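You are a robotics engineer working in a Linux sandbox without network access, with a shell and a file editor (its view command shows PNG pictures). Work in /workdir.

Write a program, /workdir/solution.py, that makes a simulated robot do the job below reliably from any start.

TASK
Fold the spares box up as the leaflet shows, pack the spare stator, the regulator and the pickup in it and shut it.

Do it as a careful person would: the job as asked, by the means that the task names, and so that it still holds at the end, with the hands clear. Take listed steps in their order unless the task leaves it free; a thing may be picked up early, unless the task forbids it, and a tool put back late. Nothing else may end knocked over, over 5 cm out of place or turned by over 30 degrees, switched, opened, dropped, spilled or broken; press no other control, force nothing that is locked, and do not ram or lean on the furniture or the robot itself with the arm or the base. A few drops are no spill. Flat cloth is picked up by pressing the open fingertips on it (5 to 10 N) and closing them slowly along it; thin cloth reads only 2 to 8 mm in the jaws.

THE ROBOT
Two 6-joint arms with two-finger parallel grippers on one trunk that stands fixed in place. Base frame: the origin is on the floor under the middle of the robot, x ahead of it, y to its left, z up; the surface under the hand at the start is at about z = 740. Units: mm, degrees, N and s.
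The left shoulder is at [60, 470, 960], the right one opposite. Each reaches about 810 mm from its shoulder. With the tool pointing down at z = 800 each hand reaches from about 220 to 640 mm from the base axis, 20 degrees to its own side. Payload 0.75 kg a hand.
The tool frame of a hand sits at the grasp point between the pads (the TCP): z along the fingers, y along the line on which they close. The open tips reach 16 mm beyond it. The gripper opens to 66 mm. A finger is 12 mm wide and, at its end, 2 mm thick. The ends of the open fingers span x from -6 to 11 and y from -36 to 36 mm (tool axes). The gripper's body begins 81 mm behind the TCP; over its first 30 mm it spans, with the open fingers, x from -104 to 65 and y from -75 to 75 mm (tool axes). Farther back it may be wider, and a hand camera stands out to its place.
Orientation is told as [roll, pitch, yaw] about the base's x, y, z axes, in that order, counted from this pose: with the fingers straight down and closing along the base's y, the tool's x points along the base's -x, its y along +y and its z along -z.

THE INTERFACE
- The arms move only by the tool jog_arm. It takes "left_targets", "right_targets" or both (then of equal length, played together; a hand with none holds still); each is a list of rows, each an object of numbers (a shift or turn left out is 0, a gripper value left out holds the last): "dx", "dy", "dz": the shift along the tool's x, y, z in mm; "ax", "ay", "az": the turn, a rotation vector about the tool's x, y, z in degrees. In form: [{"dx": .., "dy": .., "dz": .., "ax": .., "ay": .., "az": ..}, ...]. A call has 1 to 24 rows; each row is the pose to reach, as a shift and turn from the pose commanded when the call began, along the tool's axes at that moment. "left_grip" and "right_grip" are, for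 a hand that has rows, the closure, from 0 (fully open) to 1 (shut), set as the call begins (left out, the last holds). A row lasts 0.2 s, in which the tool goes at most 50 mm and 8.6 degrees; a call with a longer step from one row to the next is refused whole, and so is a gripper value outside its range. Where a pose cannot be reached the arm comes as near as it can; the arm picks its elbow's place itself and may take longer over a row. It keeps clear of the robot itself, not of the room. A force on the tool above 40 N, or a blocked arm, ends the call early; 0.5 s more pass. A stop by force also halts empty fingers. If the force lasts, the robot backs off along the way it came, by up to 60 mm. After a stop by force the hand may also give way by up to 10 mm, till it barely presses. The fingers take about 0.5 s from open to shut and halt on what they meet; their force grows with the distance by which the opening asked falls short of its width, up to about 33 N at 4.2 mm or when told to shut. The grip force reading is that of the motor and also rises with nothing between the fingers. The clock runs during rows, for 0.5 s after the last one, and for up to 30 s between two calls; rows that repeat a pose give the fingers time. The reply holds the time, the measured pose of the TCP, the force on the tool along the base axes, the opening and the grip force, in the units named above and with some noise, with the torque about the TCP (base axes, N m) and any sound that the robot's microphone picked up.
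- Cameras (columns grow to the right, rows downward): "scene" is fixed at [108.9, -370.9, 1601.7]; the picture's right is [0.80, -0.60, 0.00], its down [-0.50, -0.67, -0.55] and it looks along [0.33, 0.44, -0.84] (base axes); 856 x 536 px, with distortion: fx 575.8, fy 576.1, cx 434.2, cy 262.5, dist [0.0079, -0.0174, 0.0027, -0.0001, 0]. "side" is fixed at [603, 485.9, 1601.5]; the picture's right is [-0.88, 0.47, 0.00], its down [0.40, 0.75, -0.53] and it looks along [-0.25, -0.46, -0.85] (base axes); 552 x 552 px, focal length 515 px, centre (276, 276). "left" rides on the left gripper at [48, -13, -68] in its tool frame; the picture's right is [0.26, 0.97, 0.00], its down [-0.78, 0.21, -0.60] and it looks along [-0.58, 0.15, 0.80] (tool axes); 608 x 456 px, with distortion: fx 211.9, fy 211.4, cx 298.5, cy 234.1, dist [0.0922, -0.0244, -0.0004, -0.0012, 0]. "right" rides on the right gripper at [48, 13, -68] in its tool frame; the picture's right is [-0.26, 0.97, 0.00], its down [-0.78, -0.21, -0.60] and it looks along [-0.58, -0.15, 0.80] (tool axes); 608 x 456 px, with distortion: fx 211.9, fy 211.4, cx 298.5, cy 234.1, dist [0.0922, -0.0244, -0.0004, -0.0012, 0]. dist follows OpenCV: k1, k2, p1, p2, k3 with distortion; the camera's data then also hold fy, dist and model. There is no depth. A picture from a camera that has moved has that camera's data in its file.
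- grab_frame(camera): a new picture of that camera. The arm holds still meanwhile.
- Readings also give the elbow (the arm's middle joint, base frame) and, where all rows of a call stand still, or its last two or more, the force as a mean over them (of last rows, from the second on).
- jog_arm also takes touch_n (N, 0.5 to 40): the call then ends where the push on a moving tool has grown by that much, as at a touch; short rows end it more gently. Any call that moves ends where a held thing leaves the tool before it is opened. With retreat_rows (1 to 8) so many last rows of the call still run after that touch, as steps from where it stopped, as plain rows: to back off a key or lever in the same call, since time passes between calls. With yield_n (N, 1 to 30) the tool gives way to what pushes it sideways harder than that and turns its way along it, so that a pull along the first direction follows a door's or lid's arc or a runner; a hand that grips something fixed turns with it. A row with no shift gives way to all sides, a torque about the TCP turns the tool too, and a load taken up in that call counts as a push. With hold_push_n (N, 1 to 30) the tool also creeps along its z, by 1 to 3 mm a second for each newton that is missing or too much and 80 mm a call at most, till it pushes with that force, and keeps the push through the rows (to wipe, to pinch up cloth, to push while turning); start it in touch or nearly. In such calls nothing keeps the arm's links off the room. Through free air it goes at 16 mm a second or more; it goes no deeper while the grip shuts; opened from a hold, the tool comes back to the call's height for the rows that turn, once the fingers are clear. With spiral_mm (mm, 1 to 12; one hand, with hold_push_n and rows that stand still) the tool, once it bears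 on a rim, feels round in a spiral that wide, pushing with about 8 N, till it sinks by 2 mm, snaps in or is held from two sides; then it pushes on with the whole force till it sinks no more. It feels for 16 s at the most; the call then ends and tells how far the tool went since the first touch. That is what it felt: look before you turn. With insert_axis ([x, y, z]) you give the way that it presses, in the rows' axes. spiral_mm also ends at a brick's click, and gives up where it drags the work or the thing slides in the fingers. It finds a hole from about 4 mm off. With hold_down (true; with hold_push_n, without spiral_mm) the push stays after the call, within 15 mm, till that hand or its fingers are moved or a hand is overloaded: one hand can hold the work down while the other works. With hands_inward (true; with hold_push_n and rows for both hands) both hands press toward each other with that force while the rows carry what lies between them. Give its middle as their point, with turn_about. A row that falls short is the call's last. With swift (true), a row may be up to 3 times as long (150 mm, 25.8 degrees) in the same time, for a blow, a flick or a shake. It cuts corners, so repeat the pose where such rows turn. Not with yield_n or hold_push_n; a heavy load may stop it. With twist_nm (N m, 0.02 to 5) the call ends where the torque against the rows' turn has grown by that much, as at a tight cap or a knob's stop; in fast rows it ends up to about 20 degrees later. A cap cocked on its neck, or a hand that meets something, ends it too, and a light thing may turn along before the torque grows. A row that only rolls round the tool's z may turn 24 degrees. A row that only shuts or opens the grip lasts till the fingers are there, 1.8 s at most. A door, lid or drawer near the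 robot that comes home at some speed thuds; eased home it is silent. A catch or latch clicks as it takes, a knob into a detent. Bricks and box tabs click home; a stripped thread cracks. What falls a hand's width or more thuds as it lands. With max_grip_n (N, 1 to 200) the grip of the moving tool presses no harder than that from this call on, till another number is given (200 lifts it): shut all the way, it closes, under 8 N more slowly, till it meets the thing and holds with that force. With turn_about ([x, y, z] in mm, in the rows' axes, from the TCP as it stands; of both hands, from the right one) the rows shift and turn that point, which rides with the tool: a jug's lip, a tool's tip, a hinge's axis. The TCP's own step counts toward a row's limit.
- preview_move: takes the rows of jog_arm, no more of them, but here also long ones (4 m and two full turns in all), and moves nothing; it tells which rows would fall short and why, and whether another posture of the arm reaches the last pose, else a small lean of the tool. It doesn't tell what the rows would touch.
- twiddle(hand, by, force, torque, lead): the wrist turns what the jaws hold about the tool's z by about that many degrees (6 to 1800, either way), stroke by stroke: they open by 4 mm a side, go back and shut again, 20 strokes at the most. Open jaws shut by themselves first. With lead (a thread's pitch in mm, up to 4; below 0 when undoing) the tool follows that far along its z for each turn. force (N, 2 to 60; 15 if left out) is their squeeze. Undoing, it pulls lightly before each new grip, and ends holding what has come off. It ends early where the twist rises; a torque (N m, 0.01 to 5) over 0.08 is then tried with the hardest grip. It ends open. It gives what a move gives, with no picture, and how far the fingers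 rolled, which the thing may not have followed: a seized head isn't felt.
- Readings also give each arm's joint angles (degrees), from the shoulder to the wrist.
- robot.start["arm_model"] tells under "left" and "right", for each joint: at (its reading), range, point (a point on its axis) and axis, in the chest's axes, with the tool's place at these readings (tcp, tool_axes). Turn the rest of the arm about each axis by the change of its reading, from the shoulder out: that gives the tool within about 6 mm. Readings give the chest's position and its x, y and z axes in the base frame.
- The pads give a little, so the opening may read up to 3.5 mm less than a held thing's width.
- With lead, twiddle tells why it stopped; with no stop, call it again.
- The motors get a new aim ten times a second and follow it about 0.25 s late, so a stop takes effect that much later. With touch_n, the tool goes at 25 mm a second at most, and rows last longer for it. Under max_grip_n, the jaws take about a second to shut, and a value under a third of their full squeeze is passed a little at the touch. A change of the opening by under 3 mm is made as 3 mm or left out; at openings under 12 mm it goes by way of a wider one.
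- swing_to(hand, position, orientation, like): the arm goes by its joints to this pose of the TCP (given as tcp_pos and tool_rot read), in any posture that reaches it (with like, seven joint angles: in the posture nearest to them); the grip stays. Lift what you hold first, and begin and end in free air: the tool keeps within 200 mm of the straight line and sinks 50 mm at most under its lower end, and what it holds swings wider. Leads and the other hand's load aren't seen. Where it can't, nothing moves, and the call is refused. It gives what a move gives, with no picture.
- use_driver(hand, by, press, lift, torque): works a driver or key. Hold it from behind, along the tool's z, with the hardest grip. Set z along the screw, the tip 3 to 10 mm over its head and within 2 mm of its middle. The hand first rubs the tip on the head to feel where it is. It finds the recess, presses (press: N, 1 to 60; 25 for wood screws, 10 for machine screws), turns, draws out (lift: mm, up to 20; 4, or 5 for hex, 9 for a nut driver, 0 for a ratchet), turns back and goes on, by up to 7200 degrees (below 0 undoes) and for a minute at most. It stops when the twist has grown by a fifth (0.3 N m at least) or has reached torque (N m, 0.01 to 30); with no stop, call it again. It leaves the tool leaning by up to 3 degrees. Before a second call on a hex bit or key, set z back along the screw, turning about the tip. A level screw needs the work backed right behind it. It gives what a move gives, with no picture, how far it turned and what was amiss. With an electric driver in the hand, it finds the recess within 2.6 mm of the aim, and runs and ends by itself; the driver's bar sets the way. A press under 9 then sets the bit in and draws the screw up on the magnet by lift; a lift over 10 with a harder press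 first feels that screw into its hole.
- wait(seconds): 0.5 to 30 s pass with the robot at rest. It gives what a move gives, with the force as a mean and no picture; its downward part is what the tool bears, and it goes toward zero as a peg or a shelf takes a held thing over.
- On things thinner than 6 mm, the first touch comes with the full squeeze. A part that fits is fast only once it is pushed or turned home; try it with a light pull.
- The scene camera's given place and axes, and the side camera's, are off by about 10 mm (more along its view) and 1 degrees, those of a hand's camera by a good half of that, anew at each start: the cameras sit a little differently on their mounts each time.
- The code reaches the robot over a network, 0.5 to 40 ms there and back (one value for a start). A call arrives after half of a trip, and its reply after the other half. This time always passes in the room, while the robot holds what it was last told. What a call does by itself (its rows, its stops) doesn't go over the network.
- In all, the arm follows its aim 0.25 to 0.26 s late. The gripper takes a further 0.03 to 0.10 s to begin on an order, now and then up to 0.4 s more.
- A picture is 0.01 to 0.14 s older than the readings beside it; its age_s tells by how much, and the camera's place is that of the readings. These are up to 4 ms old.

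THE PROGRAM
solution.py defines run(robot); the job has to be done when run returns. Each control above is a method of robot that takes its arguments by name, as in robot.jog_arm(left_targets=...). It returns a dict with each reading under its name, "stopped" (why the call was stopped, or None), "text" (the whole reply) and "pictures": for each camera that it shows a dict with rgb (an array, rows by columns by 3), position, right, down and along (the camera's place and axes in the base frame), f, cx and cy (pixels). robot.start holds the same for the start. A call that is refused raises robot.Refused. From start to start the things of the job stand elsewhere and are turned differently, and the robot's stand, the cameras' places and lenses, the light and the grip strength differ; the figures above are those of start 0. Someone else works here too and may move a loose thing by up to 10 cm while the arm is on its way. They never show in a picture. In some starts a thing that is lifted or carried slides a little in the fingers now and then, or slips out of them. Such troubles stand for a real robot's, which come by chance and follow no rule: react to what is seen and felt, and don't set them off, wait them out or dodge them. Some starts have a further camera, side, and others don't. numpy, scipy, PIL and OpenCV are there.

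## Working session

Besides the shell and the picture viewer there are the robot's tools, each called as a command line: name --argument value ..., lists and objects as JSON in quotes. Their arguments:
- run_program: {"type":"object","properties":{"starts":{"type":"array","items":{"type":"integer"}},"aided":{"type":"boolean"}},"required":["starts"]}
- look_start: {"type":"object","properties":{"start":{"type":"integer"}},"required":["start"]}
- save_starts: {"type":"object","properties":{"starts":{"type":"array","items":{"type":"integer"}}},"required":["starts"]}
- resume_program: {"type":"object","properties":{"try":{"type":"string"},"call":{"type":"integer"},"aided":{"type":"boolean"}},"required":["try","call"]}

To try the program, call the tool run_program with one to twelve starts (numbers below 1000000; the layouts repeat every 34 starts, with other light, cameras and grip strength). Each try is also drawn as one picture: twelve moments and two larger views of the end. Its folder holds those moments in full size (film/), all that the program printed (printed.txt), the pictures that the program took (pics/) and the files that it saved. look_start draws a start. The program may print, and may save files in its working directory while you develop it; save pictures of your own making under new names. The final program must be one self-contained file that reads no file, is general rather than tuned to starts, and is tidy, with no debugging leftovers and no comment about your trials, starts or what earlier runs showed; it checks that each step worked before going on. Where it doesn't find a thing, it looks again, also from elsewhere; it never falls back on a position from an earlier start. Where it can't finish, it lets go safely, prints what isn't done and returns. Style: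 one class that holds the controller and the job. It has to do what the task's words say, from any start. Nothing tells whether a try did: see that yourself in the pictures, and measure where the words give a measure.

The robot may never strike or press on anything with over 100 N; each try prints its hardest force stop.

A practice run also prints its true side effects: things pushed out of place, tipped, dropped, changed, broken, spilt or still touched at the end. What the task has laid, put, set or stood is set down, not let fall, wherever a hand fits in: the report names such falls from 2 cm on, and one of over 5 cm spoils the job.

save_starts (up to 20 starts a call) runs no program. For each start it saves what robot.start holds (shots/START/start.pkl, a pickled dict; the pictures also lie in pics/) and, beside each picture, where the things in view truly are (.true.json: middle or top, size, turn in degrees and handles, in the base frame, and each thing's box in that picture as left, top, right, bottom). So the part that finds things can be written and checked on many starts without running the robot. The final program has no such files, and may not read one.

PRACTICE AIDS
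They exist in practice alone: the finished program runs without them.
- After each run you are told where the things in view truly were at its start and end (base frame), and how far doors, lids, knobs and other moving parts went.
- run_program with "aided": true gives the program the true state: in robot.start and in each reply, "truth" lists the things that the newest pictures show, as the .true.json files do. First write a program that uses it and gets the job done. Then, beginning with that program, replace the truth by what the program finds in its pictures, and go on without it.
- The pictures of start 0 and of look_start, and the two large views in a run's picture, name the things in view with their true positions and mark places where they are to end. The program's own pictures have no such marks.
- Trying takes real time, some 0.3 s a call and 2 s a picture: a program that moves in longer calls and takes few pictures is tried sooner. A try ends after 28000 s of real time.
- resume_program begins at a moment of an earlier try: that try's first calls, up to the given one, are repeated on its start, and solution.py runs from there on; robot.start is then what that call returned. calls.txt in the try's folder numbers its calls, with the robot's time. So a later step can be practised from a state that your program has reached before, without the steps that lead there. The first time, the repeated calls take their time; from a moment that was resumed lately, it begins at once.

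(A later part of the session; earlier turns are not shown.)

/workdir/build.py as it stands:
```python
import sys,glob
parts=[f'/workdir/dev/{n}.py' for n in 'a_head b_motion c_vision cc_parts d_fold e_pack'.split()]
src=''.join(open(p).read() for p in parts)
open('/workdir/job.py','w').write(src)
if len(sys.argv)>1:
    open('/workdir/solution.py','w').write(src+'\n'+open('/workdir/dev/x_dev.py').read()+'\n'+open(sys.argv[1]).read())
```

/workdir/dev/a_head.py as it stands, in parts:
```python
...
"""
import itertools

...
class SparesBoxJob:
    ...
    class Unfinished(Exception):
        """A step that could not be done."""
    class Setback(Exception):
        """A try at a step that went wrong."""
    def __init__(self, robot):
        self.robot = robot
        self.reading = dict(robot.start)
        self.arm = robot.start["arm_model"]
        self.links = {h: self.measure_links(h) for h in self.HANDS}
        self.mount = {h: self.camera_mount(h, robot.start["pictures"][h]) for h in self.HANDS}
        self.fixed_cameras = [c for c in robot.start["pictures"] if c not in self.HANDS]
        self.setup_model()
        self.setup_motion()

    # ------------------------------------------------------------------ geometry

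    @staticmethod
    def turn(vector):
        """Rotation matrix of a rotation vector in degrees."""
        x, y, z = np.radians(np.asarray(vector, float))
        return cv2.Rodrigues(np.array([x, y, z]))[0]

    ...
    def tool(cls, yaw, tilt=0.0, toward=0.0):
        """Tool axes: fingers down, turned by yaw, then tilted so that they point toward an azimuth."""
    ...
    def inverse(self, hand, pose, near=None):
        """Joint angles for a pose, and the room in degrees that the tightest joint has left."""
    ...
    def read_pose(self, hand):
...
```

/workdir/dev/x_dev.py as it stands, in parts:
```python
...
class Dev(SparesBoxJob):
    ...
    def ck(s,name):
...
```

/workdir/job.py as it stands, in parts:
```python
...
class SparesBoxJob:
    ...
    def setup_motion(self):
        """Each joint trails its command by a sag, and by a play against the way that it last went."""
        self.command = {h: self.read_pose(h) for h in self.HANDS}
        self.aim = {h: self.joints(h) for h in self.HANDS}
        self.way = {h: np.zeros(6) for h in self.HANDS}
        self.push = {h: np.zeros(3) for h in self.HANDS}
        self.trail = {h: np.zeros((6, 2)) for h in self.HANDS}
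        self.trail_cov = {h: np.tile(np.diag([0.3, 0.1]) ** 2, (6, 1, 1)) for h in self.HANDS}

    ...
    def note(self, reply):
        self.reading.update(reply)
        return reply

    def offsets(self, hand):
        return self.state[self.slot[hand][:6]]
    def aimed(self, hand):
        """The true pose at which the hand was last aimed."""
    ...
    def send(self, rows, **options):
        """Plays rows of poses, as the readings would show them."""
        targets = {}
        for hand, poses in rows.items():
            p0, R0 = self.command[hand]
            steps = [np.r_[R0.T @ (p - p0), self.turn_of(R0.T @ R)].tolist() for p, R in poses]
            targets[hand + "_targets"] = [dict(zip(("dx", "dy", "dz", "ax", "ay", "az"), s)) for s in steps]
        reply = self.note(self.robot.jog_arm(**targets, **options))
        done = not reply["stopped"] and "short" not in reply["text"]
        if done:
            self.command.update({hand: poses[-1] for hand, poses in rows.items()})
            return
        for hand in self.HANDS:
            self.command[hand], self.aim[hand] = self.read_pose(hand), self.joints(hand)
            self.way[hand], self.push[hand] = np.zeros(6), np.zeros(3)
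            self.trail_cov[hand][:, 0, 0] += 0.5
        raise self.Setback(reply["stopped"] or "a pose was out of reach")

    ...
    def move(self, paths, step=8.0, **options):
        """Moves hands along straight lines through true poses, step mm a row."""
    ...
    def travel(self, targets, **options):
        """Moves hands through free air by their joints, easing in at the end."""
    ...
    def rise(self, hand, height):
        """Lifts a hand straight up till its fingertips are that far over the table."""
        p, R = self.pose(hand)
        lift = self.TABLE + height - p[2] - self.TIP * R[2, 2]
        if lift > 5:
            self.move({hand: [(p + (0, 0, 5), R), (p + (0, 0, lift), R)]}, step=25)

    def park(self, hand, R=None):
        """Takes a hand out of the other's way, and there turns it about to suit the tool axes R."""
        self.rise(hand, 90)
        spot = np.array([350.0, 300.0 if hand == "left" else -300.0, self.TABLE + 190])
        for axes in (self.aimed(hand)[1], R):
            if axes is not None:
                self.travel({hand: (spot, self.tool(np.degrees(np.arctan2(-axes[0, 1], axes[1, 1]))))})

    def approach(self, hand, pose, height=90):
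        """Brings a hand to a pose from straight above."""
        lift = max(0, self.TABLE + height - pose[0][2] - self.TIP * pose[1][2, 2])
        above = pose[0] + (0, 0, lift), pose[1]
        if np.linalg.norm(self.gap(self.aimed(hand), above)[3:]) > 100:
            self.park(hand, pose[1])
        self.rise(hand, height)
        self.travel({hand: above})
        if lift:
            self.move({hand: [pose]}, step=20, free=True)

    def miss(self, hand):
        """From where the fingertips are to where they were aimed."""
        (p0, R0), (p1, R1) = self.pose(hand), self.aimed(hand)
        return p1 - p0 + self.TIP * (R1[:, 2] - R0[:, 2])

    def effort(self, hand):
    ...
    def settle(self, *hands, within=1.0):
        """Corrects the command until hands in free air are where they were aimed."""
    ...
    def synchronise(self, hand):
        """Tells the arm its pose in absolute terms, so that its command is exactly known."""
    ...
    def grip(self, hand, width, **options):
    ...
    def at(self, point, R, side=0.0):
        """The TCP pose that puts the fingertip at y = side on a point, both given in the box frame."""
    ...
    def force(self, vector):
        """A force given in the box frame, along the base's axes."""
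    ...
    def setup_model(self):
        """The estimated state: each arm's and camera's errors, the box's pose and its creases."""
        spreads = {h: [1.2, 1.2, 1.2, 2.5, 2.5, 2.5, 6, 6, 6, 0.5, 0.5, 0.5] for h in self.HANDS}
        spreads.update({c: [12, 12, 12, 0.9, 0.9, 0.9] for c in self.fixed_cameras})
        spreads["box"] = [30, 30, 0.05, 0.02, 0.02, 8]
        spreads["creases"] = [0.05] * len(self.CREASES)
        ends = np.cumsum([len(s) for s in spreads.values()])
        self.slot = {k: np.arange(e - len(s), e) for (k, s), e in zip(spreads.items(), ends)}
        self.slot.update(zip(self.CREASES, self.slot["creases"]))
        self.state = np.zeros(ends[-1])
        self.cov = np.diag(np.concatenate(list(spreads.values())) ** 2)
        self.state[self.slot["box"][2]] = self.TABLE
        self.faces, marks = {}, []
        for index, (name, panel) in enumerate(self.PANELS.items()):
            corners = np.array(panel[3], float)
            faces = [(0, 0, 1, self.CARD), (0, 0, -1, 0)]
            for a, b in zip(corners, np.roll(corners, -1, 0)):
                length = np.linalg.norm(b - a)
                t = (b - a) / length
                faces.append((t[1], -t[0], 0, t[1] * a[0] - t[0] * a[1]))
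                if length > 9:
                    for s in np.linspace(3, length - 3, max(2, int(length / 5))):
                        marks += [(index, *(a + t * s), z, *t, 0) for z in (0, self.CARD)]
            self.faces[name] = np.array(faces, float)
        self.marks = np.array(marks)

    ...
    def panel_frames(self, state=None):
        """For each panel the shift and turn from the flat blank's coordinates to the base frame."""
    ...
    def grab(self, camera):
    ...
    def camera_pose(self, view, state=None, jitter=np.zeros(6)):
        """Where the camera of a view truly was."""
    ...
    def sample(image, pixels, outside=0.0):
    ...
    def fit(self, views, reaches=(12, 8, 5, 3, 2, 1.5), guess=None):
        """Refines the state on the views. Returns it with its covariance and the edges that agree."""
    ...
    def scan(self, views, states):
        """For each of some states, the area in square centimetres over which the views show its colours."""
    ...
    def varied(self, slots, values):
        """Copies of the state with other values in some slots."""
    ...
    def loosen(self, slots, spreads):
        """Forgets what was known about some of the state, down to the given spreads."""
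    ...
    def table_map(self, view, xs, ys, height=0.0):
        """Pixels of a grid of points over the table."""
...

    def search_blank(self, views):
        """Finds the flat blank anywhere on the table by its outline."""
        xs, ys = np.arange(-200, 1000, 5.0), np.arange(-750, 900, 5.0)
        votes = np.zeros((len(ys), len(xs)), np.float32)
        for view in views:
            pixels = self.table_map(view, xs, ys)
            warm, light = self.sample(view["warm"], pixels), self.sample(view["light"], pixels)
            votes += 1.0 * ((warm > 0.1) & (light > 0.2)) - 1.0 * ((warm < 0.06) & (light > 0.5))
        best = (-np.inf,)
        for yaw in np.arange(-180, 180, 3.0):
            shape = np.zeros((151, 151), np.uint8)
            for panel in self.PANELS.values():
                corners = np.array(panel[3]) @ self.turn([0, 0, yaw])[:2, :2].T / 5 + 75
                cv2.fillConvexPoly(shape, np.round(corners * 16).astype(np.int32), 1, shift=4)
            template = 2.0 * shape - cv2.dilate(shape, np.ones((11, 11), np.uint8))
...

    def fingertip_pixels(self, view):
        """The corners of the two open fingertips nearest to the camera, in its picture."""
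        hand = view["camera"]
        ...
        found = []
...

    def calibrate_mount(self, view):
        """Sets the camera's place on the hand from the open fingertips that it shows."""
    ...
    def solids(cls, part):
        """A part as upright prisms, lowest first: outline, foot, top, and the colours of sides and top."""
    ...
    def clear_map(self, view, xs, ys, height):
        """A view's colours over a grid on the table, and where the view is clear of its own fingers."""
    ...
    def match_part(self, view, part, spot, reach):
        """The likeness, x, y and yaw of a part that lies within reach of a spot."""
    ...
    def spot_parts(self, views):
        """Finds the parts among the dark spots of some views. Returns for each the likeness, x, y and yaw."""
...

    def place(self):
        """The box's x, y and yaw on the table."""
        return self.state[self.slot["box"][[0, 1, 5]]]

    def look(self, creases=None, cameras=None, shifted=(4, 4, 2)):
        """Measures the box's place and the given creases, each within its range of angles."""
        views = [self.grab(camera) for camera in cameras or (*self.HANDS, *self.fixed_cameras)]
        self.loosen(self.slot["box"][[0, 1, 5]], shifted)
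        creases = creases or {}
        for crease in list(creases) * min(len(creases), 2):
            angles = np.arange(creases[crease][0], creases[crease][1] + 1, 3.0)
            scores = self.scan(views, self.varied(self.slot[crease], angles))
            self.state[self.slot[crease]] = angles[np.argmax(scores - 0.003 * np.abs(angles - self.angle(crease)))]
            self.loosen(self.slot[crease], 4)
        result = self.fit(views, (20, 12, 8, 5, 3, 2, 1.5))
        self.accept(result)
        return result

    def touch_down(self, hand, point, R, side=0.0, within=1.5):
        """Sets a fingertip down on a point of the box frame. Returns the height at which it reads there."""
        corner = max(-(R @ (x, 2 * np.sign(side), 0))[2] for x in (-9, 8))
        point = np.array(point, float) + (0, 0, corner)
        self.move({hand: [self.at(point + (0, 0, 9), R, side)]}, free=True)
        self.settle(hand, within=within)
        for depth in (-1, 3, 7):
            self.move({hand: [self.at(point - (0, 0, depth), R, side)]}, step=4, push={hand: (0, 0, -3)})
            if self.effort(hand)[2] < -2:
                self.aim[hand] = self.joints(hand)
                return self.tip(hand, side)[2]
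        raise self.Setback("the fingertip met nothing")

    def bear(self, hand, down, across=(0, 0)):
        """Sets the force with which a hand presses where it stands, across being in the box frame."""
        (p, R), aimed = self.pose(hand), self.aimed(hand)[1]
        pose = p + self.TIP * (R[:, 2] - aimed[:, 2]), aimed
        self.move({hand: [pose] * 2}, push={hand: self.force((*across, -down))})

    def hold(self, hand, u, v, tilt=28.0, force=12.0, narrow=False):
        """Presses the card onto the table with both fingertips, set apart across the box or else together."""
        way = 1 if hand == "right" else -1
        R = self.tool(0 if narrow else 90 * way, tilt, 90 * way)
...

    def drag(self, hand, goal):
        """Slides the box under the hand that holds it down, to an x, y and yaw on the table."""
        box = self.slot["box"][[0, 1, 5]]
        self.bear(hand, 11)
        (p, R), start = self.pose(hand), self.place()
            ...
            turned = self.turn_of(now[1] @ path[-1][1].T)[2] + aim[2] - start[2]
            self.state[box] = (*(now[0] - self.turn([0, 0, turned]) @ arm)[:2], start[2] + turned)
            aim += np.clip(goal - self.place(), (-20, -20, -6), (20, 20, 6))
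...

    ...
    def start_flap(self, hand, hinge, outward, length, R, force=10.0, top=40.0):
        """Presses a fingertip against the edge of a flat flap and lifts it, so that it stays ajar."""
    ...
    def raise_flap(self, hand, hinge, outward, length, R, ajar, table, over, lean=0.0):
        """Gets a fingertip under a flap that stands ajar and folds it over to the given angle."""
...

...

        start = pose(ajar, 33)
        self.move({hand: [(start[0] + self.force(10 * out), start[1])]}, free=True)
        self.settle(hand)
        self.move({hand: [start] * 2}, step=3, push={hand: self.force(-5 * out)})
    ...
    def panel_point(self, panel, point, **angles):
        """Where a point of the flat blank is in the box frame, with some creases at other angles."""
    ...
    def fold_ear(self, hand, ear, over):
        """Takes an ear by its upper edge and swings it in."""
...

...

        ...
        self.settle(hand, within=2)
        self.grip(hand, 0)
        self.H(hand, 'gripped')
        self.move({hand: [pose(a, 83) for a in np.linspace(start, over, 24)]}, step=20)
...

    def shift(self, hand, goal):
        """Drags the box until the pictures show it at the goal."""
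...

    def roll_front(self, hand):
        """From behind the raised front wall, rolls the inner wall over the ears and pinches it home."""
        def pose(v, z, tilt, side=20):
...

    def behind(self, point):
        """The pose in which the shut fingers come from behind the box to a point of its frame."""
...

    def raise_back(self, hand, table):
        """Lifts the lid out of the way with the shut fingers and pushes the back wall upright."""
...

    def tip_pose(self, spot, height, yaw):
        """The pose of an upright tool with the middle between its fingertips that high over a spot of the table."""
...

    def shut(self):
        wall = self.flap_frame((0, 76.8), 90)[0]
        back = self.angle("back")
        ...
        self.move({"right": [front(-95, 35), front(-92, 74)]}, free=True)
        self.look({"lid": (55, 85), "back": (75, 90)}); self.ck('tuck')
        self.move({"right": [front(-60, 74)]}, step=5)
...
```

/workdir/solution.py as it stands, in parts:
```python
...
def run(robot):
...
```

```bash
cd /workdir; python3 - <<'E'
import re
p='/workdir/dev/c_vision.py'; s=open(p).read()
a=s.index('    def search_blank'); b=s.index('    def fingertip_pixels')
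s=s[:a]+'''    def search_box(self, views, yaws):
        """Finds the box anywhere on the table by its outline. Returns its x, y and yaw."""
        xs, ys = np.arange(-200, 1100, 5.0), np.arange(-750, 900, 5.0)
        votes = []
        for view in views:
            pixels = self.table_map(view, xs, ys)
            warm, light = self.sample(view["warm"], pixels), self.sample(view["light"], pixels)
            card = (warm > 0.1) & (light > 0.2) | (warm < -0.2)
            votes.append(np.float32(card) - ((np.abs(warm) < 0.06) & (light > 0.5)))
        eyes, best = [self.camera_pose(view)[0] for view in views], (-np.inf,)
        for state in self.varied(self.slot["box"][5], yaws):
            frames, total = self.panel_frames(state), 0
            for eye, vote in zip(eyes, votes):
                shape, height = np.zeros((151, 151), np.uint8), eye[2] - self.TABLE
                for name, (p, R) in frames.items():
                    rays = p + np.array(self.PANELS[name][3]) @ R[:, :2].T - eye
                    corners = eye + rays * height / np.maximum(-rays[:, 2:], 0.7 * height) - frames["floor"][0]
                    cv2.fillConvexPoly(shape, np.round((corners[:, :2] / 5 + 75) * 16).astype(np.int32), 1, shift=4)
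                template = 2.0 * shape - cv2.dilate(shape, np.ones((11, 11), np.uint8))
                total = total + cv2.matchTemplate(vote, template.astype(np.float32), cv2.TM_CCORR)
            _, score, _, (i, j) = cv2.minMaxLoc(total)
            best = max(best, (score, xs[i + 75], ys[j + 75], state[self.slot["box"][5]]))
        return np.array(best[1:])

'''+s[b:]
s=s.replace('''        self.slot.update(zip(self.CREASES, self.slot["creases"]))
''','''        self.slot.update(zip(self.CREASES, self.slot["creases"]), place=self.slot["box"][[0, 1, 5]])
''')
open(p,'w').write(s)

p='/workdir/dev/b_motion.py'; s=open(p).read()
s=s.replace('''        self.reading.update(reply)
        return reply
''','''        self.reading.update(reply)
        self.clicks += str(reply.get("heard")).count("click")
        return reply
''')
s=s.replace('''        reply = self.note(self.robot.jog_arm(**targets, **options))
''','''        self.shut_jaws.update({h: options[h + "_grip"] == 1 for h in rows if h + "_grip" in options})
        reply = self.note(self.robot.jog_arm(**targets, **options))
''')
s=s.replace('''        self.trail = {h: np.zeros((6, 2)) for h in self.HANDS}
''','''        self.shut_jaws = {h: False for h in self.HANDS}
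        self.trail = {h: np.zeros((6, 2)) for h in self.HANDS}
''')
a=s.index('    def park('); b=s.index('    def miss(')
s=s[:a]+'''    def park(self, hand, R=None):
        """Takes a hand out of the other's way, and there turns it about to suit the tool axes R."""
        self.rise(hand, 90)
        spot = np.array([350.0, 300.0 if hand == "left" else -300.0, self.TABLE + 190])
        for axes in (self.aimed(hand)[1], R):
            if axes is not None:
                pose = spot, self.tool(np.degrees(np.arctan2(-axes[0, 1], axes[1, 1])))
                if np.linalg.norm(self.gap(self.aimed(hand), pose)) > 15:
                    self.travel({hand: pose})

    def approach(self, hand, pose, height=90):
        """Brings a hand to a pose from straight above."""
        lift = max(0, self.TABLE + height - pose[0][2] - self.TIP * pose[1][2, 2])
        above = pose[0] + (0, 0, lift), pose[1]
        gap = self.gap(self.aimed(hand), above)
        if np.linalg.norm(gap[3:]) > 100:
            self.park(hand, pose[1])
        if np.linalg.norm(gap[:2]) > 20 or np.linalg.norm(gap[3:]) > 12:
            self.rise(hand, height)
            self.travel({hand: above})
        if np.linalg.norm(self.gap(self.aimed(hand), pose)) > 0.1:
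            self.move({hand: [pose]}, step=20, free=True)

'''+s[b:]
s=s.replace('''        p, R = self.pose(hand)
        lift = self.TABLE + height''','''        self.holds.pop(hand, None)
        p, R = self.pose(hand)
        lift = self.TABLE + height''')
open(p,'w').write(s)

p='/workdir/dev/a_head.py'; s=open(p).read()
s=s.replace('''        self.setup_model()
        self.setup_motion()
''','''        self.setup_model()
        self.setup_motion()
        self.clicks = 0
        self.holds = {}  # how a hand holds the box down
        self.loose = {}  # the creases that the step in hand can change, with their ranges
        self.places = {}  # x, y and yaw of each part
        self.packed = set()
        self.carried = None  # the part in the right hand, and the pose in which it was gripped
        self.edge = self.vacant = None  # the table's near edge, and the spots that are free for a part
''')
open(p,'w').write(s)

p='/workdir/dev/d_fold.py'; s=open(p).read()
s=re.sub(r'\n *self\.[HT]\(.*','',s)
a=s.index('    def place(self)'); b=s.index('    def touch_down')
s=s[:a]+'''    def place(self):
        """The box's x, y and yaw on the table."""
        return self.state[self.slot["place"]]

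    def measure(self, views, creases, shifted):
        """Fits the box's place, and some creases within their ranges of angles. Tells whether the views agree."""
        before = self.state.copy(), self.cov.copy()
        self.loosen(self.slot["place"], shifted)
        for crease in list(creases) * min(len(creases), 2):
            angles = np.arange(creases[crease][0], creases[crease][1] + 1, 3.0)
            scores = self.scan(views, self.varied(self.slot[crease], angles))
            self.state[self.slot[crease]] = angles[np.argmax(scores - 0.003 * np.abs(angles - self.angle(crease)))]
            self.loosen(self.slot[crease], 4)
        result = self.fit(views, (20, 12, 8, 5, 3, 2, 1.5))
        agreed = result["share"] > 0.27 and result["count"] > 40
        self.state, self.cov = (result["state"], result["cov"]) if agreed else before
        return agreed

    def look(self, creases=None, cameras=None, shifted=(4, 4, 2)):
        """Measures the box, with the other cameras too if the given ones don't suffice."""
        views, every = {}, (*self.HANDS, *self.fixed_cameras)
        for group in dict.fromkeys((cameras or every, every)):
            views.update({camera: self.grab(camera) for camera in group if camera not in views})
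            if self.measure(list(views.values()), creases or {}, shifted):
                return
        raise self.Setback("the box isn't seen where it was")

    def relocate(self):
        """With the hands free, finds the box wherever it now is."""
        for hand in (None, *self.HANDS):
            if hand:
                self.travel({hand: (np.array([350.0, 90 if hand == "left" else -130, 990]), self.aimed(hand)[1])})
            views = [self.grab(camera) for camera in (*self.HANDS, *self.fixed_cameras)]
            if hand:
                self.park(hand)
            for _ in range(2):
                self.state[self.slot["place"]] = self.search_box(views, self.place()[2] + np.arange(-45, 46, 3.0))
            if self.measure(views, self.loose, (15, 15, 6)) and self.measure(views, self.loose, (4, 4, 2)):
                return
        raise self.Setback("the box isn't to be seen")

'''+s[b:]
a=s.index('    def hold('); b=s.index('    def drag(')
s=s[:a]+'''    def hold(self, hand, u, v, tilt=28.0, narrow=False):
        """Presses the card onto the table with both fingertips, set apart across the box or else together."""
        if self.holds.get(hand) == (u, v):
            return
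        way = 1 if hand == "right" else -1
        R = self.tool(0 if narrow else 90 * way, tilt, 90 * way)
        self.park(self.other(hand))
        self.rise(hand, 90)
        self.approach(hand, self.at((u, v, 80), R))
        self.grip(hand, 0 if narrow else 66)
        self.look(cameras=(hand, "scene"))
        self.touch_down(hand, (u, v, self.CARD), R, within=5)
        self.bear(hand, 12)
        self.holds[hand] = u, v

'''+s[b:]
s=s.replace('''        box = self.slot["box"][[0, 1, 5]]
        self.bear(hand, 11)''','''        self.bear(hand, 11)''').replace('self.state[box] = (*(now','self.state[self.slot["place"]] = (*(now')
s=s.replace('''        self.move({hand: [(start[0] + self.force(10 * out), start[1])]}, free=True)
''','''        self.approach(hand, (start[0] + self.force(10 * out), start[1]))
        self.grip(hand, 66)
''')
a=s.index('    def shift('); b=s.index('    def roll_front(')
s=s[:a]+'''    def stands_at(self, goal, slack=1.0):
        miss = goal - self.place()
        return np.linalg.norm(miss[:2]) < 10 * slack and abs(miss[2]) < 4 * slack

    def shift(self, hand, goal):
        """Drags the box, which the hand holds down, until the pictures show it at the goal."""
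        for slack in (1, 1, 1.3, 1.6, 2):
            if self.stands_at(goal, slack):
                return
            self.park(self.other(hand))
            self.drag(hand, np.array(goal, float))
            self.look(shifted=(10, 10, 8))
        raise self.Setback("the box doesn't follow the hand")

    def tow(self, goal):
        """Takes the box by its front wall and slides it to an x, y and yaw on the table."""
        for slack in (1.2, 1.2, 1.6, 2):
            if self.stands_at(goal, slack):
                return
            self.park("left")
            self.rise("right", 90)
            self.grip("right", 36)
            self.approach("right", self.at((0, -73, 80), self.tool(0)))
            self.look(cameras=("right", "scene"))
            self.move({"right": [self.at((0, -73, 34), self.tool(0))]}, free=True)
            self.grip("right", 0)
            if self.reading["right_width"] < 4:
                raise self.Setback("the jaws missed the front wall")
            self.state[self.slot["place"]] = goal
            self.move({"right": [self.at((0, -73, 34), self.tool(0))]}, free=True)
            self.settle("right", within=3)
            self.grip("right", 36)
            self.rise("right", 90)
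            self.look(shifted=(10, 10, 8))
        raise self.Setback("the box doesn't follow the hand")

'''+s[b:]
a=s.index('        self.grip(hand, 0)\n        for _ in range(6):'); b=s.index('    def behind(')
s=s[:a]+'''
    def lock_front(self, hand):
        """Pinches the rolled wall and rocks it till both of its tabs have clicked into the floor."""
        self.grip(hand, 0)
        for k, tilt in enumerate((8, 14, 2, -5) + (8, -5) * 3 + (14, -7) * 3):
            if self.clicks >= 2 and k % 2 == 0:
                break
            self.move({hand: [self.at((0, -70, 18), self.tool(0, tilt, 90))] * 2}, step=4)
        self.move({hand: [self.at((0, -71, 18), self.tool(0))]}, step=4)
        self.grip(hand, 36)
        self.rise(hand, 90)

'''+s[b:]
s=s.replace('\n        \n','\n').replace("rolls the inner wall over the ears and pinches it home.","rolls the inner wall over the ears and down.")
s=s.replace('''def raise_back(self, hand, table):''','''def raise_back(self, hand, table):''')
open(p,'w').write(s)

p='/workdir/dev/e_pack.py'; s=open(p).read()
s=re.sub(r'\n *self\.(H|T|ck)\(.*','',s).replace("; self.ck('tuck')","")
a=s.index('    def tip_pose'); b=s.index('    def shut(')
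s=s[:a]+'''    def survey(self):
        """Looks over the table with the right hand's camera until the loose parts are found. Returns the views."""
        self.park("left")
        self.park("right", self.tool(90))
        views, wanted = [], [part for part in self.PARTS if part not in self.packed]
        for x, ys, enough in ((370, (-350, -240, -130, -25), 0.7), (430, (-80, -185, -295, -405, -510), 0.62),
                              (310, (-460, -320, -180, -40, 30), 0.5)):
            for y in ys:
                self.travel({"right": (np.array([x, y, 970.0]), self.tool(90))})
                views.append(self.grab("right"))
            found = self.spot_parts(views)
            if all(found[part][0] > enough for part in wanted):
                self.places.update({part: np.array(found[part][1:]) for part in wanted})
                self.park("right")
                return views
        raise self.Setback("not all parts are to be seen")

    def in_box(self, part):
        """A part's u, v and yaw in the box frame."""
        offset = self.places[part] - self.place()
        return offset @ self.turn([0, 0, self.place()[2]])

    def floor_under(self, spot):
        u, v, _ = (np.r_[spot[:2], 0] - self.place()) @ self.turn([0, 0, self.place()[2]])
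        return self.TABLE + self.CARD * (abs(u) < 97 and abs(v) < 77)

    def grasp_pose(self, part, spot, R, above=0.0):
        """The TCP pose, with the tool axes R, for a part that is that far above a spot."""
        facts = self.PARTS[part]
        tips = np.r_[spot[:2] + facts["offset"] * R[:2, 1], self.floor_under(spot) + facts["height"] + above]
        return tips - R @ (3, 0, self.TIP), R

    def viewpoint(self, part, R):
        """The pose from which the hand's camera sees a part ahead of the fingers."""
        return self.grasp_pose(part, self.places[part], R)[0] - R @ (20, 0, 64), R

    def grasp_axes(self, part):
        """The most upright tool axes with which the right hand reaches a part and keeps clear of other things."""
        facts, place = self.PARTS[part], self.places[part]
        outward = np.degrees(np.arctan2(*(place[:2] - self.links["right"]["shoulder"][:2])[::-1]))
        yaws = np.arange(-105, 180, 15) if facts["offset"] else (place[2] + 200) % 180 + np.array([-110, 70])
        body = np.array([(x, y, z) for x, width, z in ((-104, 30, -93), (-37, 75, -73), (15, 75, -73), (65, 25, -72))
                         for y in (-width, width)])
        options = []
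        for yaw, tilt in itertools.product(yaws, range(0, 31, 5)):
            R = self.tool(yaw, tilt, outward)
            poses = self.grasp_pose(part, place, R), self.grasp_pose(part, place, R, 45), self.viewpoint(part, R)
            corners = poses[0][0] + body @ R.T
            if min(self.inverse("right", pose)[1] for pose in poses) < 5 or corners[:, 0].min() < 188:
                continue
            fingers = (poses[0][0] + np.outer((-1, 1), R[:, 1]) * (facts["open"] / 2 + 5))[:, :2]
            crowding = sum(max(0, self.PARTS[other]["radius"] + 14 - np.linalg.norm(finger - spot[:2]))
                           for other, spot in self.places.items() if other != part for finger in fingers)
            options.append((tilt + 60 * abs(R[2, 1]) + 2 * crowding + 0.02 * abs(yaw - facts["yaw"]), yaw, tilt))
        if not options:
            raise self.Setback(f"the {part} is out of reach")
        return self.tool(*min(options)[1:], outward)

    def inspect(self, part, R):
        """Measures a part's place from close above. Returns by how much it was off."""
        self.approach("right", self.viewpoint(part, R), height=100)
        likeness, *place = self.match_part(self.grab("right"), part, self.places[part], 40)
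        if likeness < 0.55:
            del self.places[part]
            raise self.Setback(f"the {part} isn't where it was")
        off, self.places[part] = place - self.places[part], np.array(place)
        period = self.PARTS[part]["period"]
        return np.hypot(*off[:2]) + abs((off[2] + period / 2) % period - period / 2) * (period > 1)

    def pick(self, part):
        """Grips a part with the right hand. Returns the tool's axes."""
        facts = self.PARTS[part]
        if part not in self.places:
            self.survey()
        self.park("left")
        self.rise("right", 90)
        self.grip("right", facts["open"])
        for _ in range(3):
            if self.inspect(part, self.grasp_axes(part)) < 16:
                break
        R = self.grasp_axes(part)
        self.approach("right", self.grasp_pose(part, self.places[part], R, 32))
        self.settle("right", within=1.5)
        self.move({"right": [self.grasp_pose(part, self.places[part], R)]}, step=6)
        if self.miss("right")[2] < -9:
            raise self.Setback(f"a finger came down on the {part}")
        self.grip("right", 0)
        if not facts["held"][0] < self.reading["right_width"] < facts["held"][1]:
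            raise self.Setback(f"the jaws missed the {part}")
        self.carried = part, self.places[part], R
        return R

    def check_load(self):
        part = self.carried[0]
        if self.reading["right_width"] < self.PARTS[part]["held"][0] - 6:
            raise self.Setback(f"the {part} slipped from the jaws")

    def put(self, spot, R):
        """Sets the part that hangs over a spot down on it, and lifts the hand away."""
        part = self.carried[0]
        self.move({"right": [self.grasp_pose(part, spot, R, 12)]}, free=True)
        self.check_load()
        self.move({"right": [self.grasp_pose(part, spot, R, 1)] * 2}, step=4, push={"right": (0, 0, -3)})
        self.grip("right", min(self.reading["right_width"] + 12, 66))
        self.carried, self.places[part] = None, np.array(spot, float)
        p, R = self.pose("right")
        self.move({"right": [(p - 35 * R[:, 2], R)]}, step=12)
        self.rise("right", 80)

    def in_the_way(self, part):
        x, y, _ = self.places[part]
        upright = np.array([x, y, self.TABLE + 100]), self.tool(0)
        return y + self.PARTS[part]["radius"] > -192 or self.inverse("right", upright)[1] < 3

    def set_aside(self, part):
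        """Moves a part to a free spot at the right, where the folding has no need of the table."""
        if part not in self.places:
            self.survey()
        if not self.in_the_way(part):
            return
        R = self.pick(part)
        place = self.places[part]
        others = np.array([spot[:2] for other, spot in self.places.items() if other != part] + [(0, 0)])
        room = np.linalg.norm(self.vacant[:, None] - others, axis=2).min(1)
        cost = np.linalg.norm(self.vacant - place[:2], axis=1) + 2 * np.abs(self.vacant[:, 1] + 265)
        spot = np.r_[self.vacant[np.argmin(cost + 30 * np.maximum(0, 108 - room))], place[2]]
        self.move({"right": [self.grasp_pose(part, s, R, 38) for s in (place, spot)]}, step=14, free=True)
        self.put(spot, R)

    def lies_inside(self, part):
        """Whether a part lies on the box's floor, clear of where the lid's wings and flap come down."""
        u, v, yaw = self.in_box(part)
        outline = np.vstack([solid[0] for solid in self.solids(part)]) @ self.turn([0, 0, yaw])[:2, :2].T + (u, v)
        return np.all(np.abs(outline - (0, 3)) < (85, 60))

    def pack(self, part):
        """Lays a part into its corner of the box, and looks how it lies."""
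        facts = self.PARTS[part]
        self.tow(self.packing_station())
        for _ in range(3):
            grasp = self.pick(part)
            place = self.places[part]
            yaw = np.degrees(np.arctan2(-grasp[0, 1], grasp[1, 1]))
            turns = facts["yaw"] + self.place()[2] - yaw + np.array([0] if facts["offset"] else [0, 180])
            turn = min((turns + 180) % 360 - 180, key=abs)
            R = self.turn([0, 0, turn]) @ grasp

            def goal():
                return np.r_[self.at((*facts["goal"], 0), np.zeros((3, 3)))[0][:2], place[2] + turn]

            self.move({"right": [self.grasp_pose(part, place, grasp, 72)]}, step=12, free=True)
            self.check_load()
            self.travel({"right": self.grasp_pose(part, goal(), R, 70)})
            self.look(cameras=("right", "scene"))
            self.move({"right": [self.grasp_pose(part, goal(), R, 60)]}, free=True)
            self.settle("right", within=2)
            self.put(goal(), R)
            self.inspect(part, R)
            if self.lies_inside(part):
                self.packed.add(part)
                return
        raise self.Setback(f"the {part} doesn't lie right")

'''+s[b:]
s=s.replace('    def shut(self):\n','    def close_lid(self):\n        """The left hand stands the back wall up and tips the lid down, while the right one tucks its flap in."""\n')
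open(p,'w').write(s+'\n')

open('/workdir/dev/cc_parts.py','a').write('''
    def map_table(self, views):
        """Finds the table's near edge, and the spots at the right where a part can be set aside."""
        xs, ys = np.arange(120, 660, 2.0), np.arange(-460, 60, 2.0)
        maps = [self.clear_map(view, xs, ys, 0) for view in views]
        white = np.any([valid & (np.ptp(image, axis=2) < 0.16 * image.mean(2)) & (image.mean(2) > 0.4)
                        for image, valid in maps], 0)
        blank = np.zeros(white.shape, np.uint8)
        for name, (p, R) in self.panel_frames().items():
            corners = (p + np.array(self.PANELS[name][3]) @ R[:, :2].T)[:, :2] - (xs[0], ys[0])
            cv2.fillConvexPoly(blank, np.round(corners / 2).astype(np.int32), 1)
        bare = (cv2.dilate(blank, np.ones((21, 21), np.uint8)) == 0) & (ys > -310)[:, None]
        steps = np.zeros((2, len(xs) - 8))
        for image, valid in maps:
            near, far, both = image[:, :-8], image[:, 8:], (valid & bare)[:, :-8] & (valid & bare)[:, 8:]
            lows = np.min([image[:, k:k - 8].mean(2) for k in range(8)], 0)
            change = np.maximum(np.abs(far - near).max(2), far.mean(2) - lows) / (far.mean(2) + 0.05)
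            steps += [((change > 0.13) & both).sum(0), both.sum(0)]
        stepped = (steps[0] > 0.75 * steps[1]) & (steps[1] > 20) & (xs[4:-4] < 360)
        self.edge = xs[:-8][stepped].max(initial=150) + 2
        inside = cv2.distanceTransform(np.uint8(np.pad(white & (xs > self.edge), 1)), cv2.DIST_L2, 3)[1:-1, 1:-1] * 2
        spots = [(x, y, inside[j, i]) for i, x in enumerate(xs) for j, y in enumerate(ys) if i % 5 == j % 5 == 0
                 and x > 290 and y < -245 and np.hypot(x - 60, y + 470) < 565]
        spots = np.array(spots)
        self.vacant = spots[spots[:, 2] >= min(48, np.percentile(spots[:, 2], 90)), :2]
''')

open('/workdir/dev/f_job.py','w').write('''
    # ------------------------------------------------------------------ the steps

    def calibrate(self):
        """Finds the blank, and on it the errors of both arms and of the cameras."""
        self.setup_model()
        for hand in sorted(self.HANDS, key=lambda h: -abs(self.read_pose(h)[0][1])):
            self.synchronise(hand)
            self.park(hand)
        far = [self.grab(camera) for camera in (*self.fixed_cameras, *self.HANDS)]
        close = []
        for hand, way in zip(self.HANDS, (1, -1)):
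            self.grip(hand, 66)
            for x, y, z, yaw, tilt in ((330, 60, 900, 0, 0), (330, 0, 850, -80, 30), (380, 110, 850, 70, 0)):
                self.travel({hand: (np.array([x, way * y, z]), self.tool(way * yaw, tilt, -90 * way))})
                close.append(self.grab(hand))
            self.calibrate_mount(dict(close[-3], light=np.max([view["light"] for view in close[-3:]], 0)))
            self.park(hand)
        self.state[self.slot["place"]] = self.search_box(far + close[::3], np.arange(-90, 270, 3.0))
        rough = self.fit(far + close[::3], (40, 30, 20, 12, 8, 5, 3))
        result = self.fit(far + close, (30, 20, 12, 8, 5, 3, 2, 1.5), rough["state"])
        if result["share"] < 0.45:
            raise self.Setback("the pictures of the blank don't agree")
        self.state, self.cov = result["state"], result["cov"]
        self.look(shifted=(2, 2, 1))

    def find_parts(self):
        self.map_table(self.survey())

    def fold_flap(self, name, hinge, outward, length, R, over, twist=0.0, lean=0.0):
        """While the right hand holds the box down, the left one folds a flap over till it stays upright."""
        out, table, rest = self.turn([0, 0, outward])[:2, 0], 0.0, 82
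        for _ in range(6):
            if self.angle(name) >= rest:
                return
            self.bear("right", 19, 3 * out)
            if self.angle(name) < 3.5:
                table = self.start_flap("left", hinge, outward, length + 0.8, self.turn([0, 0, twist]) @ R, 9, 45)
                self.look({name: (0, 45)})
            else:
                self.raise_flap("left", hinge, outward, length, R, self.angle(name), table, over, lean)
                self.rise("left", 90)
                self.look(self.loose)
                over, rest = min(over + 5, 170), rest - 2
        raise self.Setback(f"the {name} doesn't stay up")

    def fold_side(self, mark):
        s = 1 if mark == "+" else -1
        name = "side" + mark
        self.loose = {name: (0, 110), "front ear" + mark: (-60, 10), "back ear" + mark: (-60, 10)}
        x = max(330, self.edge + 70) if s > 0 else max(397, self.edge + 170)
        goal = (x, 45, 0) if s > 0 else (x, 30 - 0.3 * (x - 397), 4)
        if not self.stands_at(goal, 8 if s < 0 else 2):
            self.hold("left", 0, 45, 0 if s > 0 else 15)
            self.shift("left", goal)
        self.hold("right", -27 * s, 4, 30)
        self.shift("right", goal)
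        R = self.turn([-20, 0, 0]) @ self.tool(90, 7, 90 + 90 * s)
        self.fold_flap(name, (96.5 * s, 25), 90 - 90 * s, 51.2, R, 153, 7 * s)

    def turn_in(self, ear):
        hand, side = "left" if ear.startswith("back") else "right", "side" + ear[-1]
        self.loose = {ear: (-50, 115), side: (60, 100)}
        self.hold(self.other(hand), 0, -130 if hand == "left" else 150)
        self.shift(self.other(hand), (max(335, self.edge + 55), 20, 0) if ear[-1] == "+" else (390, 22, 4))
        for _ in range(3):
            if self.angle(ear) > 65:
                return
            self.bear(self.other(hand), 14)
            self.fold_ear(hand, ear, 175 if hand == "left" else 165)
            self.look(self.loose)
        raise self.Setback(f"the {ear} doesn't stay in")

    def fold_front(self):
        self.loose = {"front": (0, 95), "top": (0, 95), "inner": (0, 100)}
        if self.clicks < 2:
            goal = max(360, self.edge + 55), 20, 2
            if not self.stands_at(goal, 3.5):
                self.hold("left", 0, 150)
                self.shift("left", goal)
            self.hold("left", 0, 45, 25, narrow=True)
            for _ in range(3):
                if self.panel_point("inner", (0, -183))[2] > 18:
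                    break
                self.bear("left", 20, (0, -3))
                self.start_flap("right", (0, -76.6), -90, 106.8, self.tool(0, 7, 90), 8, 60)
                self.look({"front": (0, 50), "top": (0, 30)})
            else:
                raise self.Setback("the front wall stays flat")
            self.bear("left", 14)
            self.roll_front("right")
            self.lock_front("right")
        if self.clicks < 2:
            raise self.Setback("the tabs haven't clicked")
        self.loose = {}
        for crease, angle in (("front", 90), ("top", 80), ("inner", 100), ("side+", 89), ("side-", 89),
                              ("front ear+", 89), ("front ear-", 89)):
            self.state[self.slot[crease]] = angle
            self.loosen(self.slot[crease], 1.5)
        self.look()

    def fold_lid_edge(self, name):
        s = {"wing+": 1, "wing-": -1, "flap": 0}[name]
        self.loose = {name: (0, 110)}
        x = max(395, self.edge + 155) if s < 0 else max(340, self.edge + 55)
        self.tow((x, -78 - 0.6 * max(0, x - 395), 3 * (s < 0)))
        self.hold("right", 0, 176, 37)
        if s:
            R = self.turn([-22, 0, 0]) @ self.tool(90, 7, 90 + 90 * s)
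            self.fold_flap(name, (91.8 * s, 205), 90 - 90 * s, 43.2, R, 164, 7 * s)
        else:
            self.fold_flap(name, (0, 271.1), 90, 42.2, self.tool(0, 16, -90), 162, lean=18)

    def packing_station(self):
        return max(390, self.edge + 105), -80, 2

    def fold_back(self):
        self.loose = {"back": (0, 70), "lid": (0, 70)}
        self.tow(self.packing_station())
        self.hold("right", 0, -2, 21, narrow=True)
        table = 0.0
        for _ in range(5):
            if self.angle("back") > 24:
                return
            self.bear("right", 16, (0, 2))
            if self.angle("back") + self.angle("lid") < 9:
                table = self.start_flap("left", (0, 127.7), 90, 144.8, self.tool(0, 16, -90), 6, 60)
                self.rise("left", 150)
                self.look({"back": (0, 20), "lid": (0, 40)})
            else:
                self.raise_back("left", table)
                self.park("left")
                self.state[[self.slot["back"], self.slot["lid"]]] = 40, 46
                self.look(self.loose)
        raise self.Setback("the back wall stays flat")

    def is_shut(self):
        return self.angle("back") > 80 and self.angle("back") + self.angle("lid") > 172

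    def shut(self):
        self.loose = {"back": (20, 95), "lid": (30, 100)}
        if not self.is_shut():
            self.tow(self.packing_station())
            self.close_lid()
            self.state[[self.slot["back"], self.slot["lid"]]] = 88, 90
        for hand in self.HANDS:
            self.park(hand)
        self.note(self.robot.wait(seconds=3))
        self.look(self.loose, shifted=(10, 10, 5))
        if not self.is_shut():
            raise self.Setback("the lid isn't down")

    # ------------------------------------------------------------------ the job

    def let_go(self):
        """Sets down what is carried, frees the fingers and takes both hands away."""
        if self.carried:
            part, place, R = self.carried
            if self.reading["right_width"] > self.PARTS[part]["held"][0] - 6:
                self.approach("right", self.grasp_pose(part, place, R, 30))
                self.put(place, R)
            self.carried = None
            self.places.pop(part, None)
        for hand in sorted(self.HANDS, key=lambda h: h in self.holds):
            if self.shut_jaws[hand] and self.reading[hand + "_width"] > 1:
                self.grip(hand, min(self.reading[hand + "_width"] + 16, 66))
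            p, R = self.pose(hand)
            if p[2] < self.TABLE + 120:
                self.move({hand: [(p - 60 * R[:, 2] + (0, 0, 6), R)]}, step=12)
            self.rise(hand, 110)
            self.synchronise(hand)
            self.park(hand)

    def attempt(self, what, step, *arguments):
        """Does a step; after a setback it lets go, looks at things anew and begins the step again."""
        self.loose = {}
        for count in range(5):
            try:
                if count:
                    self.let_go()
                    if step != self.calibrate:
                        self.relocate()
                return step(*arguments)
            except (self.Setback, self.robot.Refused) as trouble:
                print(f"Trying to {what}: {trouble}.")
        raise self.Unfinished(what)

    def steps(self):
        yield "find the blank", self.calibrate
        yield "find the parts", self.find_parts
        for part in sorted(self.PARTS, key=lambda part: self.places[part][1]):
            yield f"move the {part} out of the way", self.set_aside, part
        for mark, which in ("+", "far"), ("-", "near"):
            yield f"raise the {which} side", self.fold_side, mark
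        for ear in "back ear-", "back ear+", "front ear+", "front ear-":
            yield "turn the ears in", self.turn_in, ear
        yield "roll the front wall over and lock it", self.fold_front
        for name in "flap", "wing+", "wing-":
            yield "fold the lid's flap and wings", self.fold_lid_edge, name
        yield "raise the back wall", self.fold_back
        for part in self.PARTS:
            yield f"pack the {part}", self.pack, part
        yield "shut the box", self.shut

    def work(self):
        try:
            for step in self.steps():
                self.attempt(*step)
            print("The box is folded, packed and shut.")
        except self.Unfinished as what:
            for _ in range(3):
                with contextlib.suppress(self.Setback, self.robot.Refused):
                    self.let_go()
                    break
            print(f"Not done: I couldn't {what}, and left the steps after that.")
''')
p='/workdir/dev/a_head.py'; s=open(p).read()
s=s.replace('import itertools','import contextlib\nimport itertools')
open(p,'w').write(s)
p='/workdir/build.py'
open(p,'w').write('''import sys
parts=[f'/workdir/dev/{n}.py' for n in 'a_head b_motion c_vision cc_parts d_fold e_pack f_job'.split()]
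src=''.join(open(p).read() for p in parts)
open('/workdir/job.py','w').write(src)
if len(sys.argv)>1:
    if sys.argv[1]=='final': out=src+'\\n\\ndef run(robot):\\n    SparesBoxJob(robot).work()\\n'
    else: out=src+'\\n'+open('/workdir/dev/x_dev.py').read()+'\\n'+open(sys.argv[1]).read()
    open('/workdir/solution.py','w').write(out)
''')
E
python3 build.py; python3 -c "import job"; sed -n '/def start_flap/,/def panel_point/p' job.py | head -50; sed -n '/def close_lid/,/the steps/p' job.py
```

```text
    def start_flap(self, hand, hinge, outward, length, R, force=10.0, top=40.0):
        """Presses a fingertip against the edge of a flat flap and lifts it, so that it stays ajar."""
        point, out = self.flap_frame(hinge, outward)
        side = 33.0 * np.sign(R[:, 1] @ out)
        landing = point(length + 5, -1.5, 0)
        self.approach(hand, self.at(landing + (0, 0, 50), R, side))
        self.grip(hand, 66)
        self.look(cameras=self.HANDS)
        table = self.touch_down(hand, landing, R, side)
        bias = np.array([0, 0, table])
        edge = self.at(point(length, -1.5, 0) + bias, R, side)
        self.move({hand: [edge] * 2}, step=3, push={hand: self.force(-force * out + (0, 0, -3))})
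        if self.tip(hand, side)[2] > table + 0.6:
            pushes = [self.force(-a * out + (0, 0, -b)) for a, b in [(4, 8)] * 3 + [(force, 5)] * 2]
            self.move({hand: [edge] * 5}, push={hand: np.array(pushes)})
        self.move({hand: [edge] * 2}, push={hand: self.force(-force * out + (0, 0, -0.5))})
        angles = np.degrees(np.r_[0.3:3:0.5, 3:9:1.0, 9:np.radians(top) * length:max(2.5, length / 30)] / length)
        pushes = [self.force(point(-force, min(a / 2, 140 / length), a) - point(0, 0, a)) for a in angles]
        self.move({hand: [self.at(point(length, -1.5, a) + bias, R, side) for a in angles]}, step=50,
                  push={hand: np.array(pushes)})
        self.move({hand: [self.at(point(length + 8, 0, top) + (0, 0, 15), R, side),
                          self.at(landing + (0, 0, max(50, point(length, 0, top)[2])), R, side)]})
        return table

    def raise_flap(self, hand, hinge, outward, length, R, ajar, table, over, lean=0.0):
        """Gets a fingertip under a flap that stands ajar and folds it over to the given angle."""
        point, out = self.flap_frame(hinge, outward)
        sign = np.sign(R[:, 1] @ out)
        bias = np.array([0, 0, table])
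        under = min(14.0, point(length, -1.5, ajar)[2] - 1)

        def pose(a, half=12.0):
            axes = self.turn(np.cross((0, 0, 1), out) * np.interp(a, (50, 125), (0, lean))) @ R
            if a > 90:
                spot = point(length - np.interp(a, (100, 135), (16, 11)), -2, a)
            else:
                spot = point(length, -1.5, a) + np.interp(a, (45, 80), (under, 16)) * R[:, 2] / -R[2, 2]
            return self.at(spot + bias, axes, sign * half)

        def push(a, force=4.5):
            if a < 80:
                return self.force(-np.interp(a, (45, 75), (6, force)) * out + (0, 0, np.interp(a, (20, 70), (3, 0))))
            across = min(force, 2 + 0.6 * force) * np.sin(np.radians(a))
            return self.force(-across * out + (0, 0, force * np.cos(np.radians(a))))

        start = pose(ajar, 33)
        self.approach(hand, (start[0] + self.force(10 * out), start[1]))
        self.grip(hand, 66)
        self.settle(hand)
        self.move({hand: [start] * 2}, step=3, push={hand: self.force(-5 * out)})
    def close_lid(self):
        """The left hand stands the back wall up and tips the lid down, while the right one tucks its flap in."""
        wall = self.flap_frame((0, 76.8), 90)[0]
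        back = self.angle("back")

        def front(v, z):
            return self.at((0, v, z), self.tool(0, 52, 90))

        def astride(back, tilt=52.0, roll=0.0, away=0.0):
            R = self.turn([0, 0, -min(18, roll / 2)]) @ self.tool(-roll, tilt, -90)
            return self.at(wall(39, -3, back) + (0, away + roll / 15, 0), R, 33)

        self.grip("right", 0)
        self.approach("right", front(-115, 32))
        self.grip("left", 66)
        self.approach("left", astride(back, roll=90, away=70))
        self.look(cameras=self.HANDS)
        self.move({"right": [front(-86, 32)]}, free=True)
        self.settle("right")
        self.move({"right": [front(-79, 32)] * 2}, push={"right": self.force((0, 1.5, 0))})
        self.move({"left": [astride(back, roll=90, away=12)]}, free=True)
        angles = np.linspace(back, 88, 12)
        pushes = [self.force((0, -np.interp(a, (back, 88), (0, 3.5)), 0)) for a in angles]
        self.move({"left": [astride(a, roll=90) for a in angles]}, step=50,
                  push={"left": np.array(pushes)})
        self.move({"left": [astride(88, 52, roll) for roll in range(85, -1, -5)]}, step=50,
                  push={"left": self.force((0, -3, 0))})
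        for tilt in (46, 40, 35):
            self.move({"left": [astride(88, tilt)]}, step=50, push={"left": self.force((0, -3, -0.5))})
        self.move({"right": [front(-95, 35), front(-92, 74)]}, free=True)
        self.look({"lid": (55, 85), "back": (75, 90)})
        self.move({"right": [front(-60, 74)]}, step=5)
        self.move({"left": [astride(88, 24)], "right": [front(-62, 62)]}, step=2, push={"left": self.force((0, -2, -1))})
        self.move({"right": [front(-100, 70)]})
        for tilt, down in ((18, 1), (13, 2), (10, 5), (8, 9)):
            self.move({"left": [astride(88, tilt)]}, step=50, push={"left": self.force((0, -2, -down))})
        p, R = self.aimed("left")
        self.move({"left": [(p + self.force((0, 8, 5)), R), (p + self.force((0, 20, 50)), R), (p + self.force((0, 90, 80)), R)]})


    # ------------------------------------------------------------------ the steps
```

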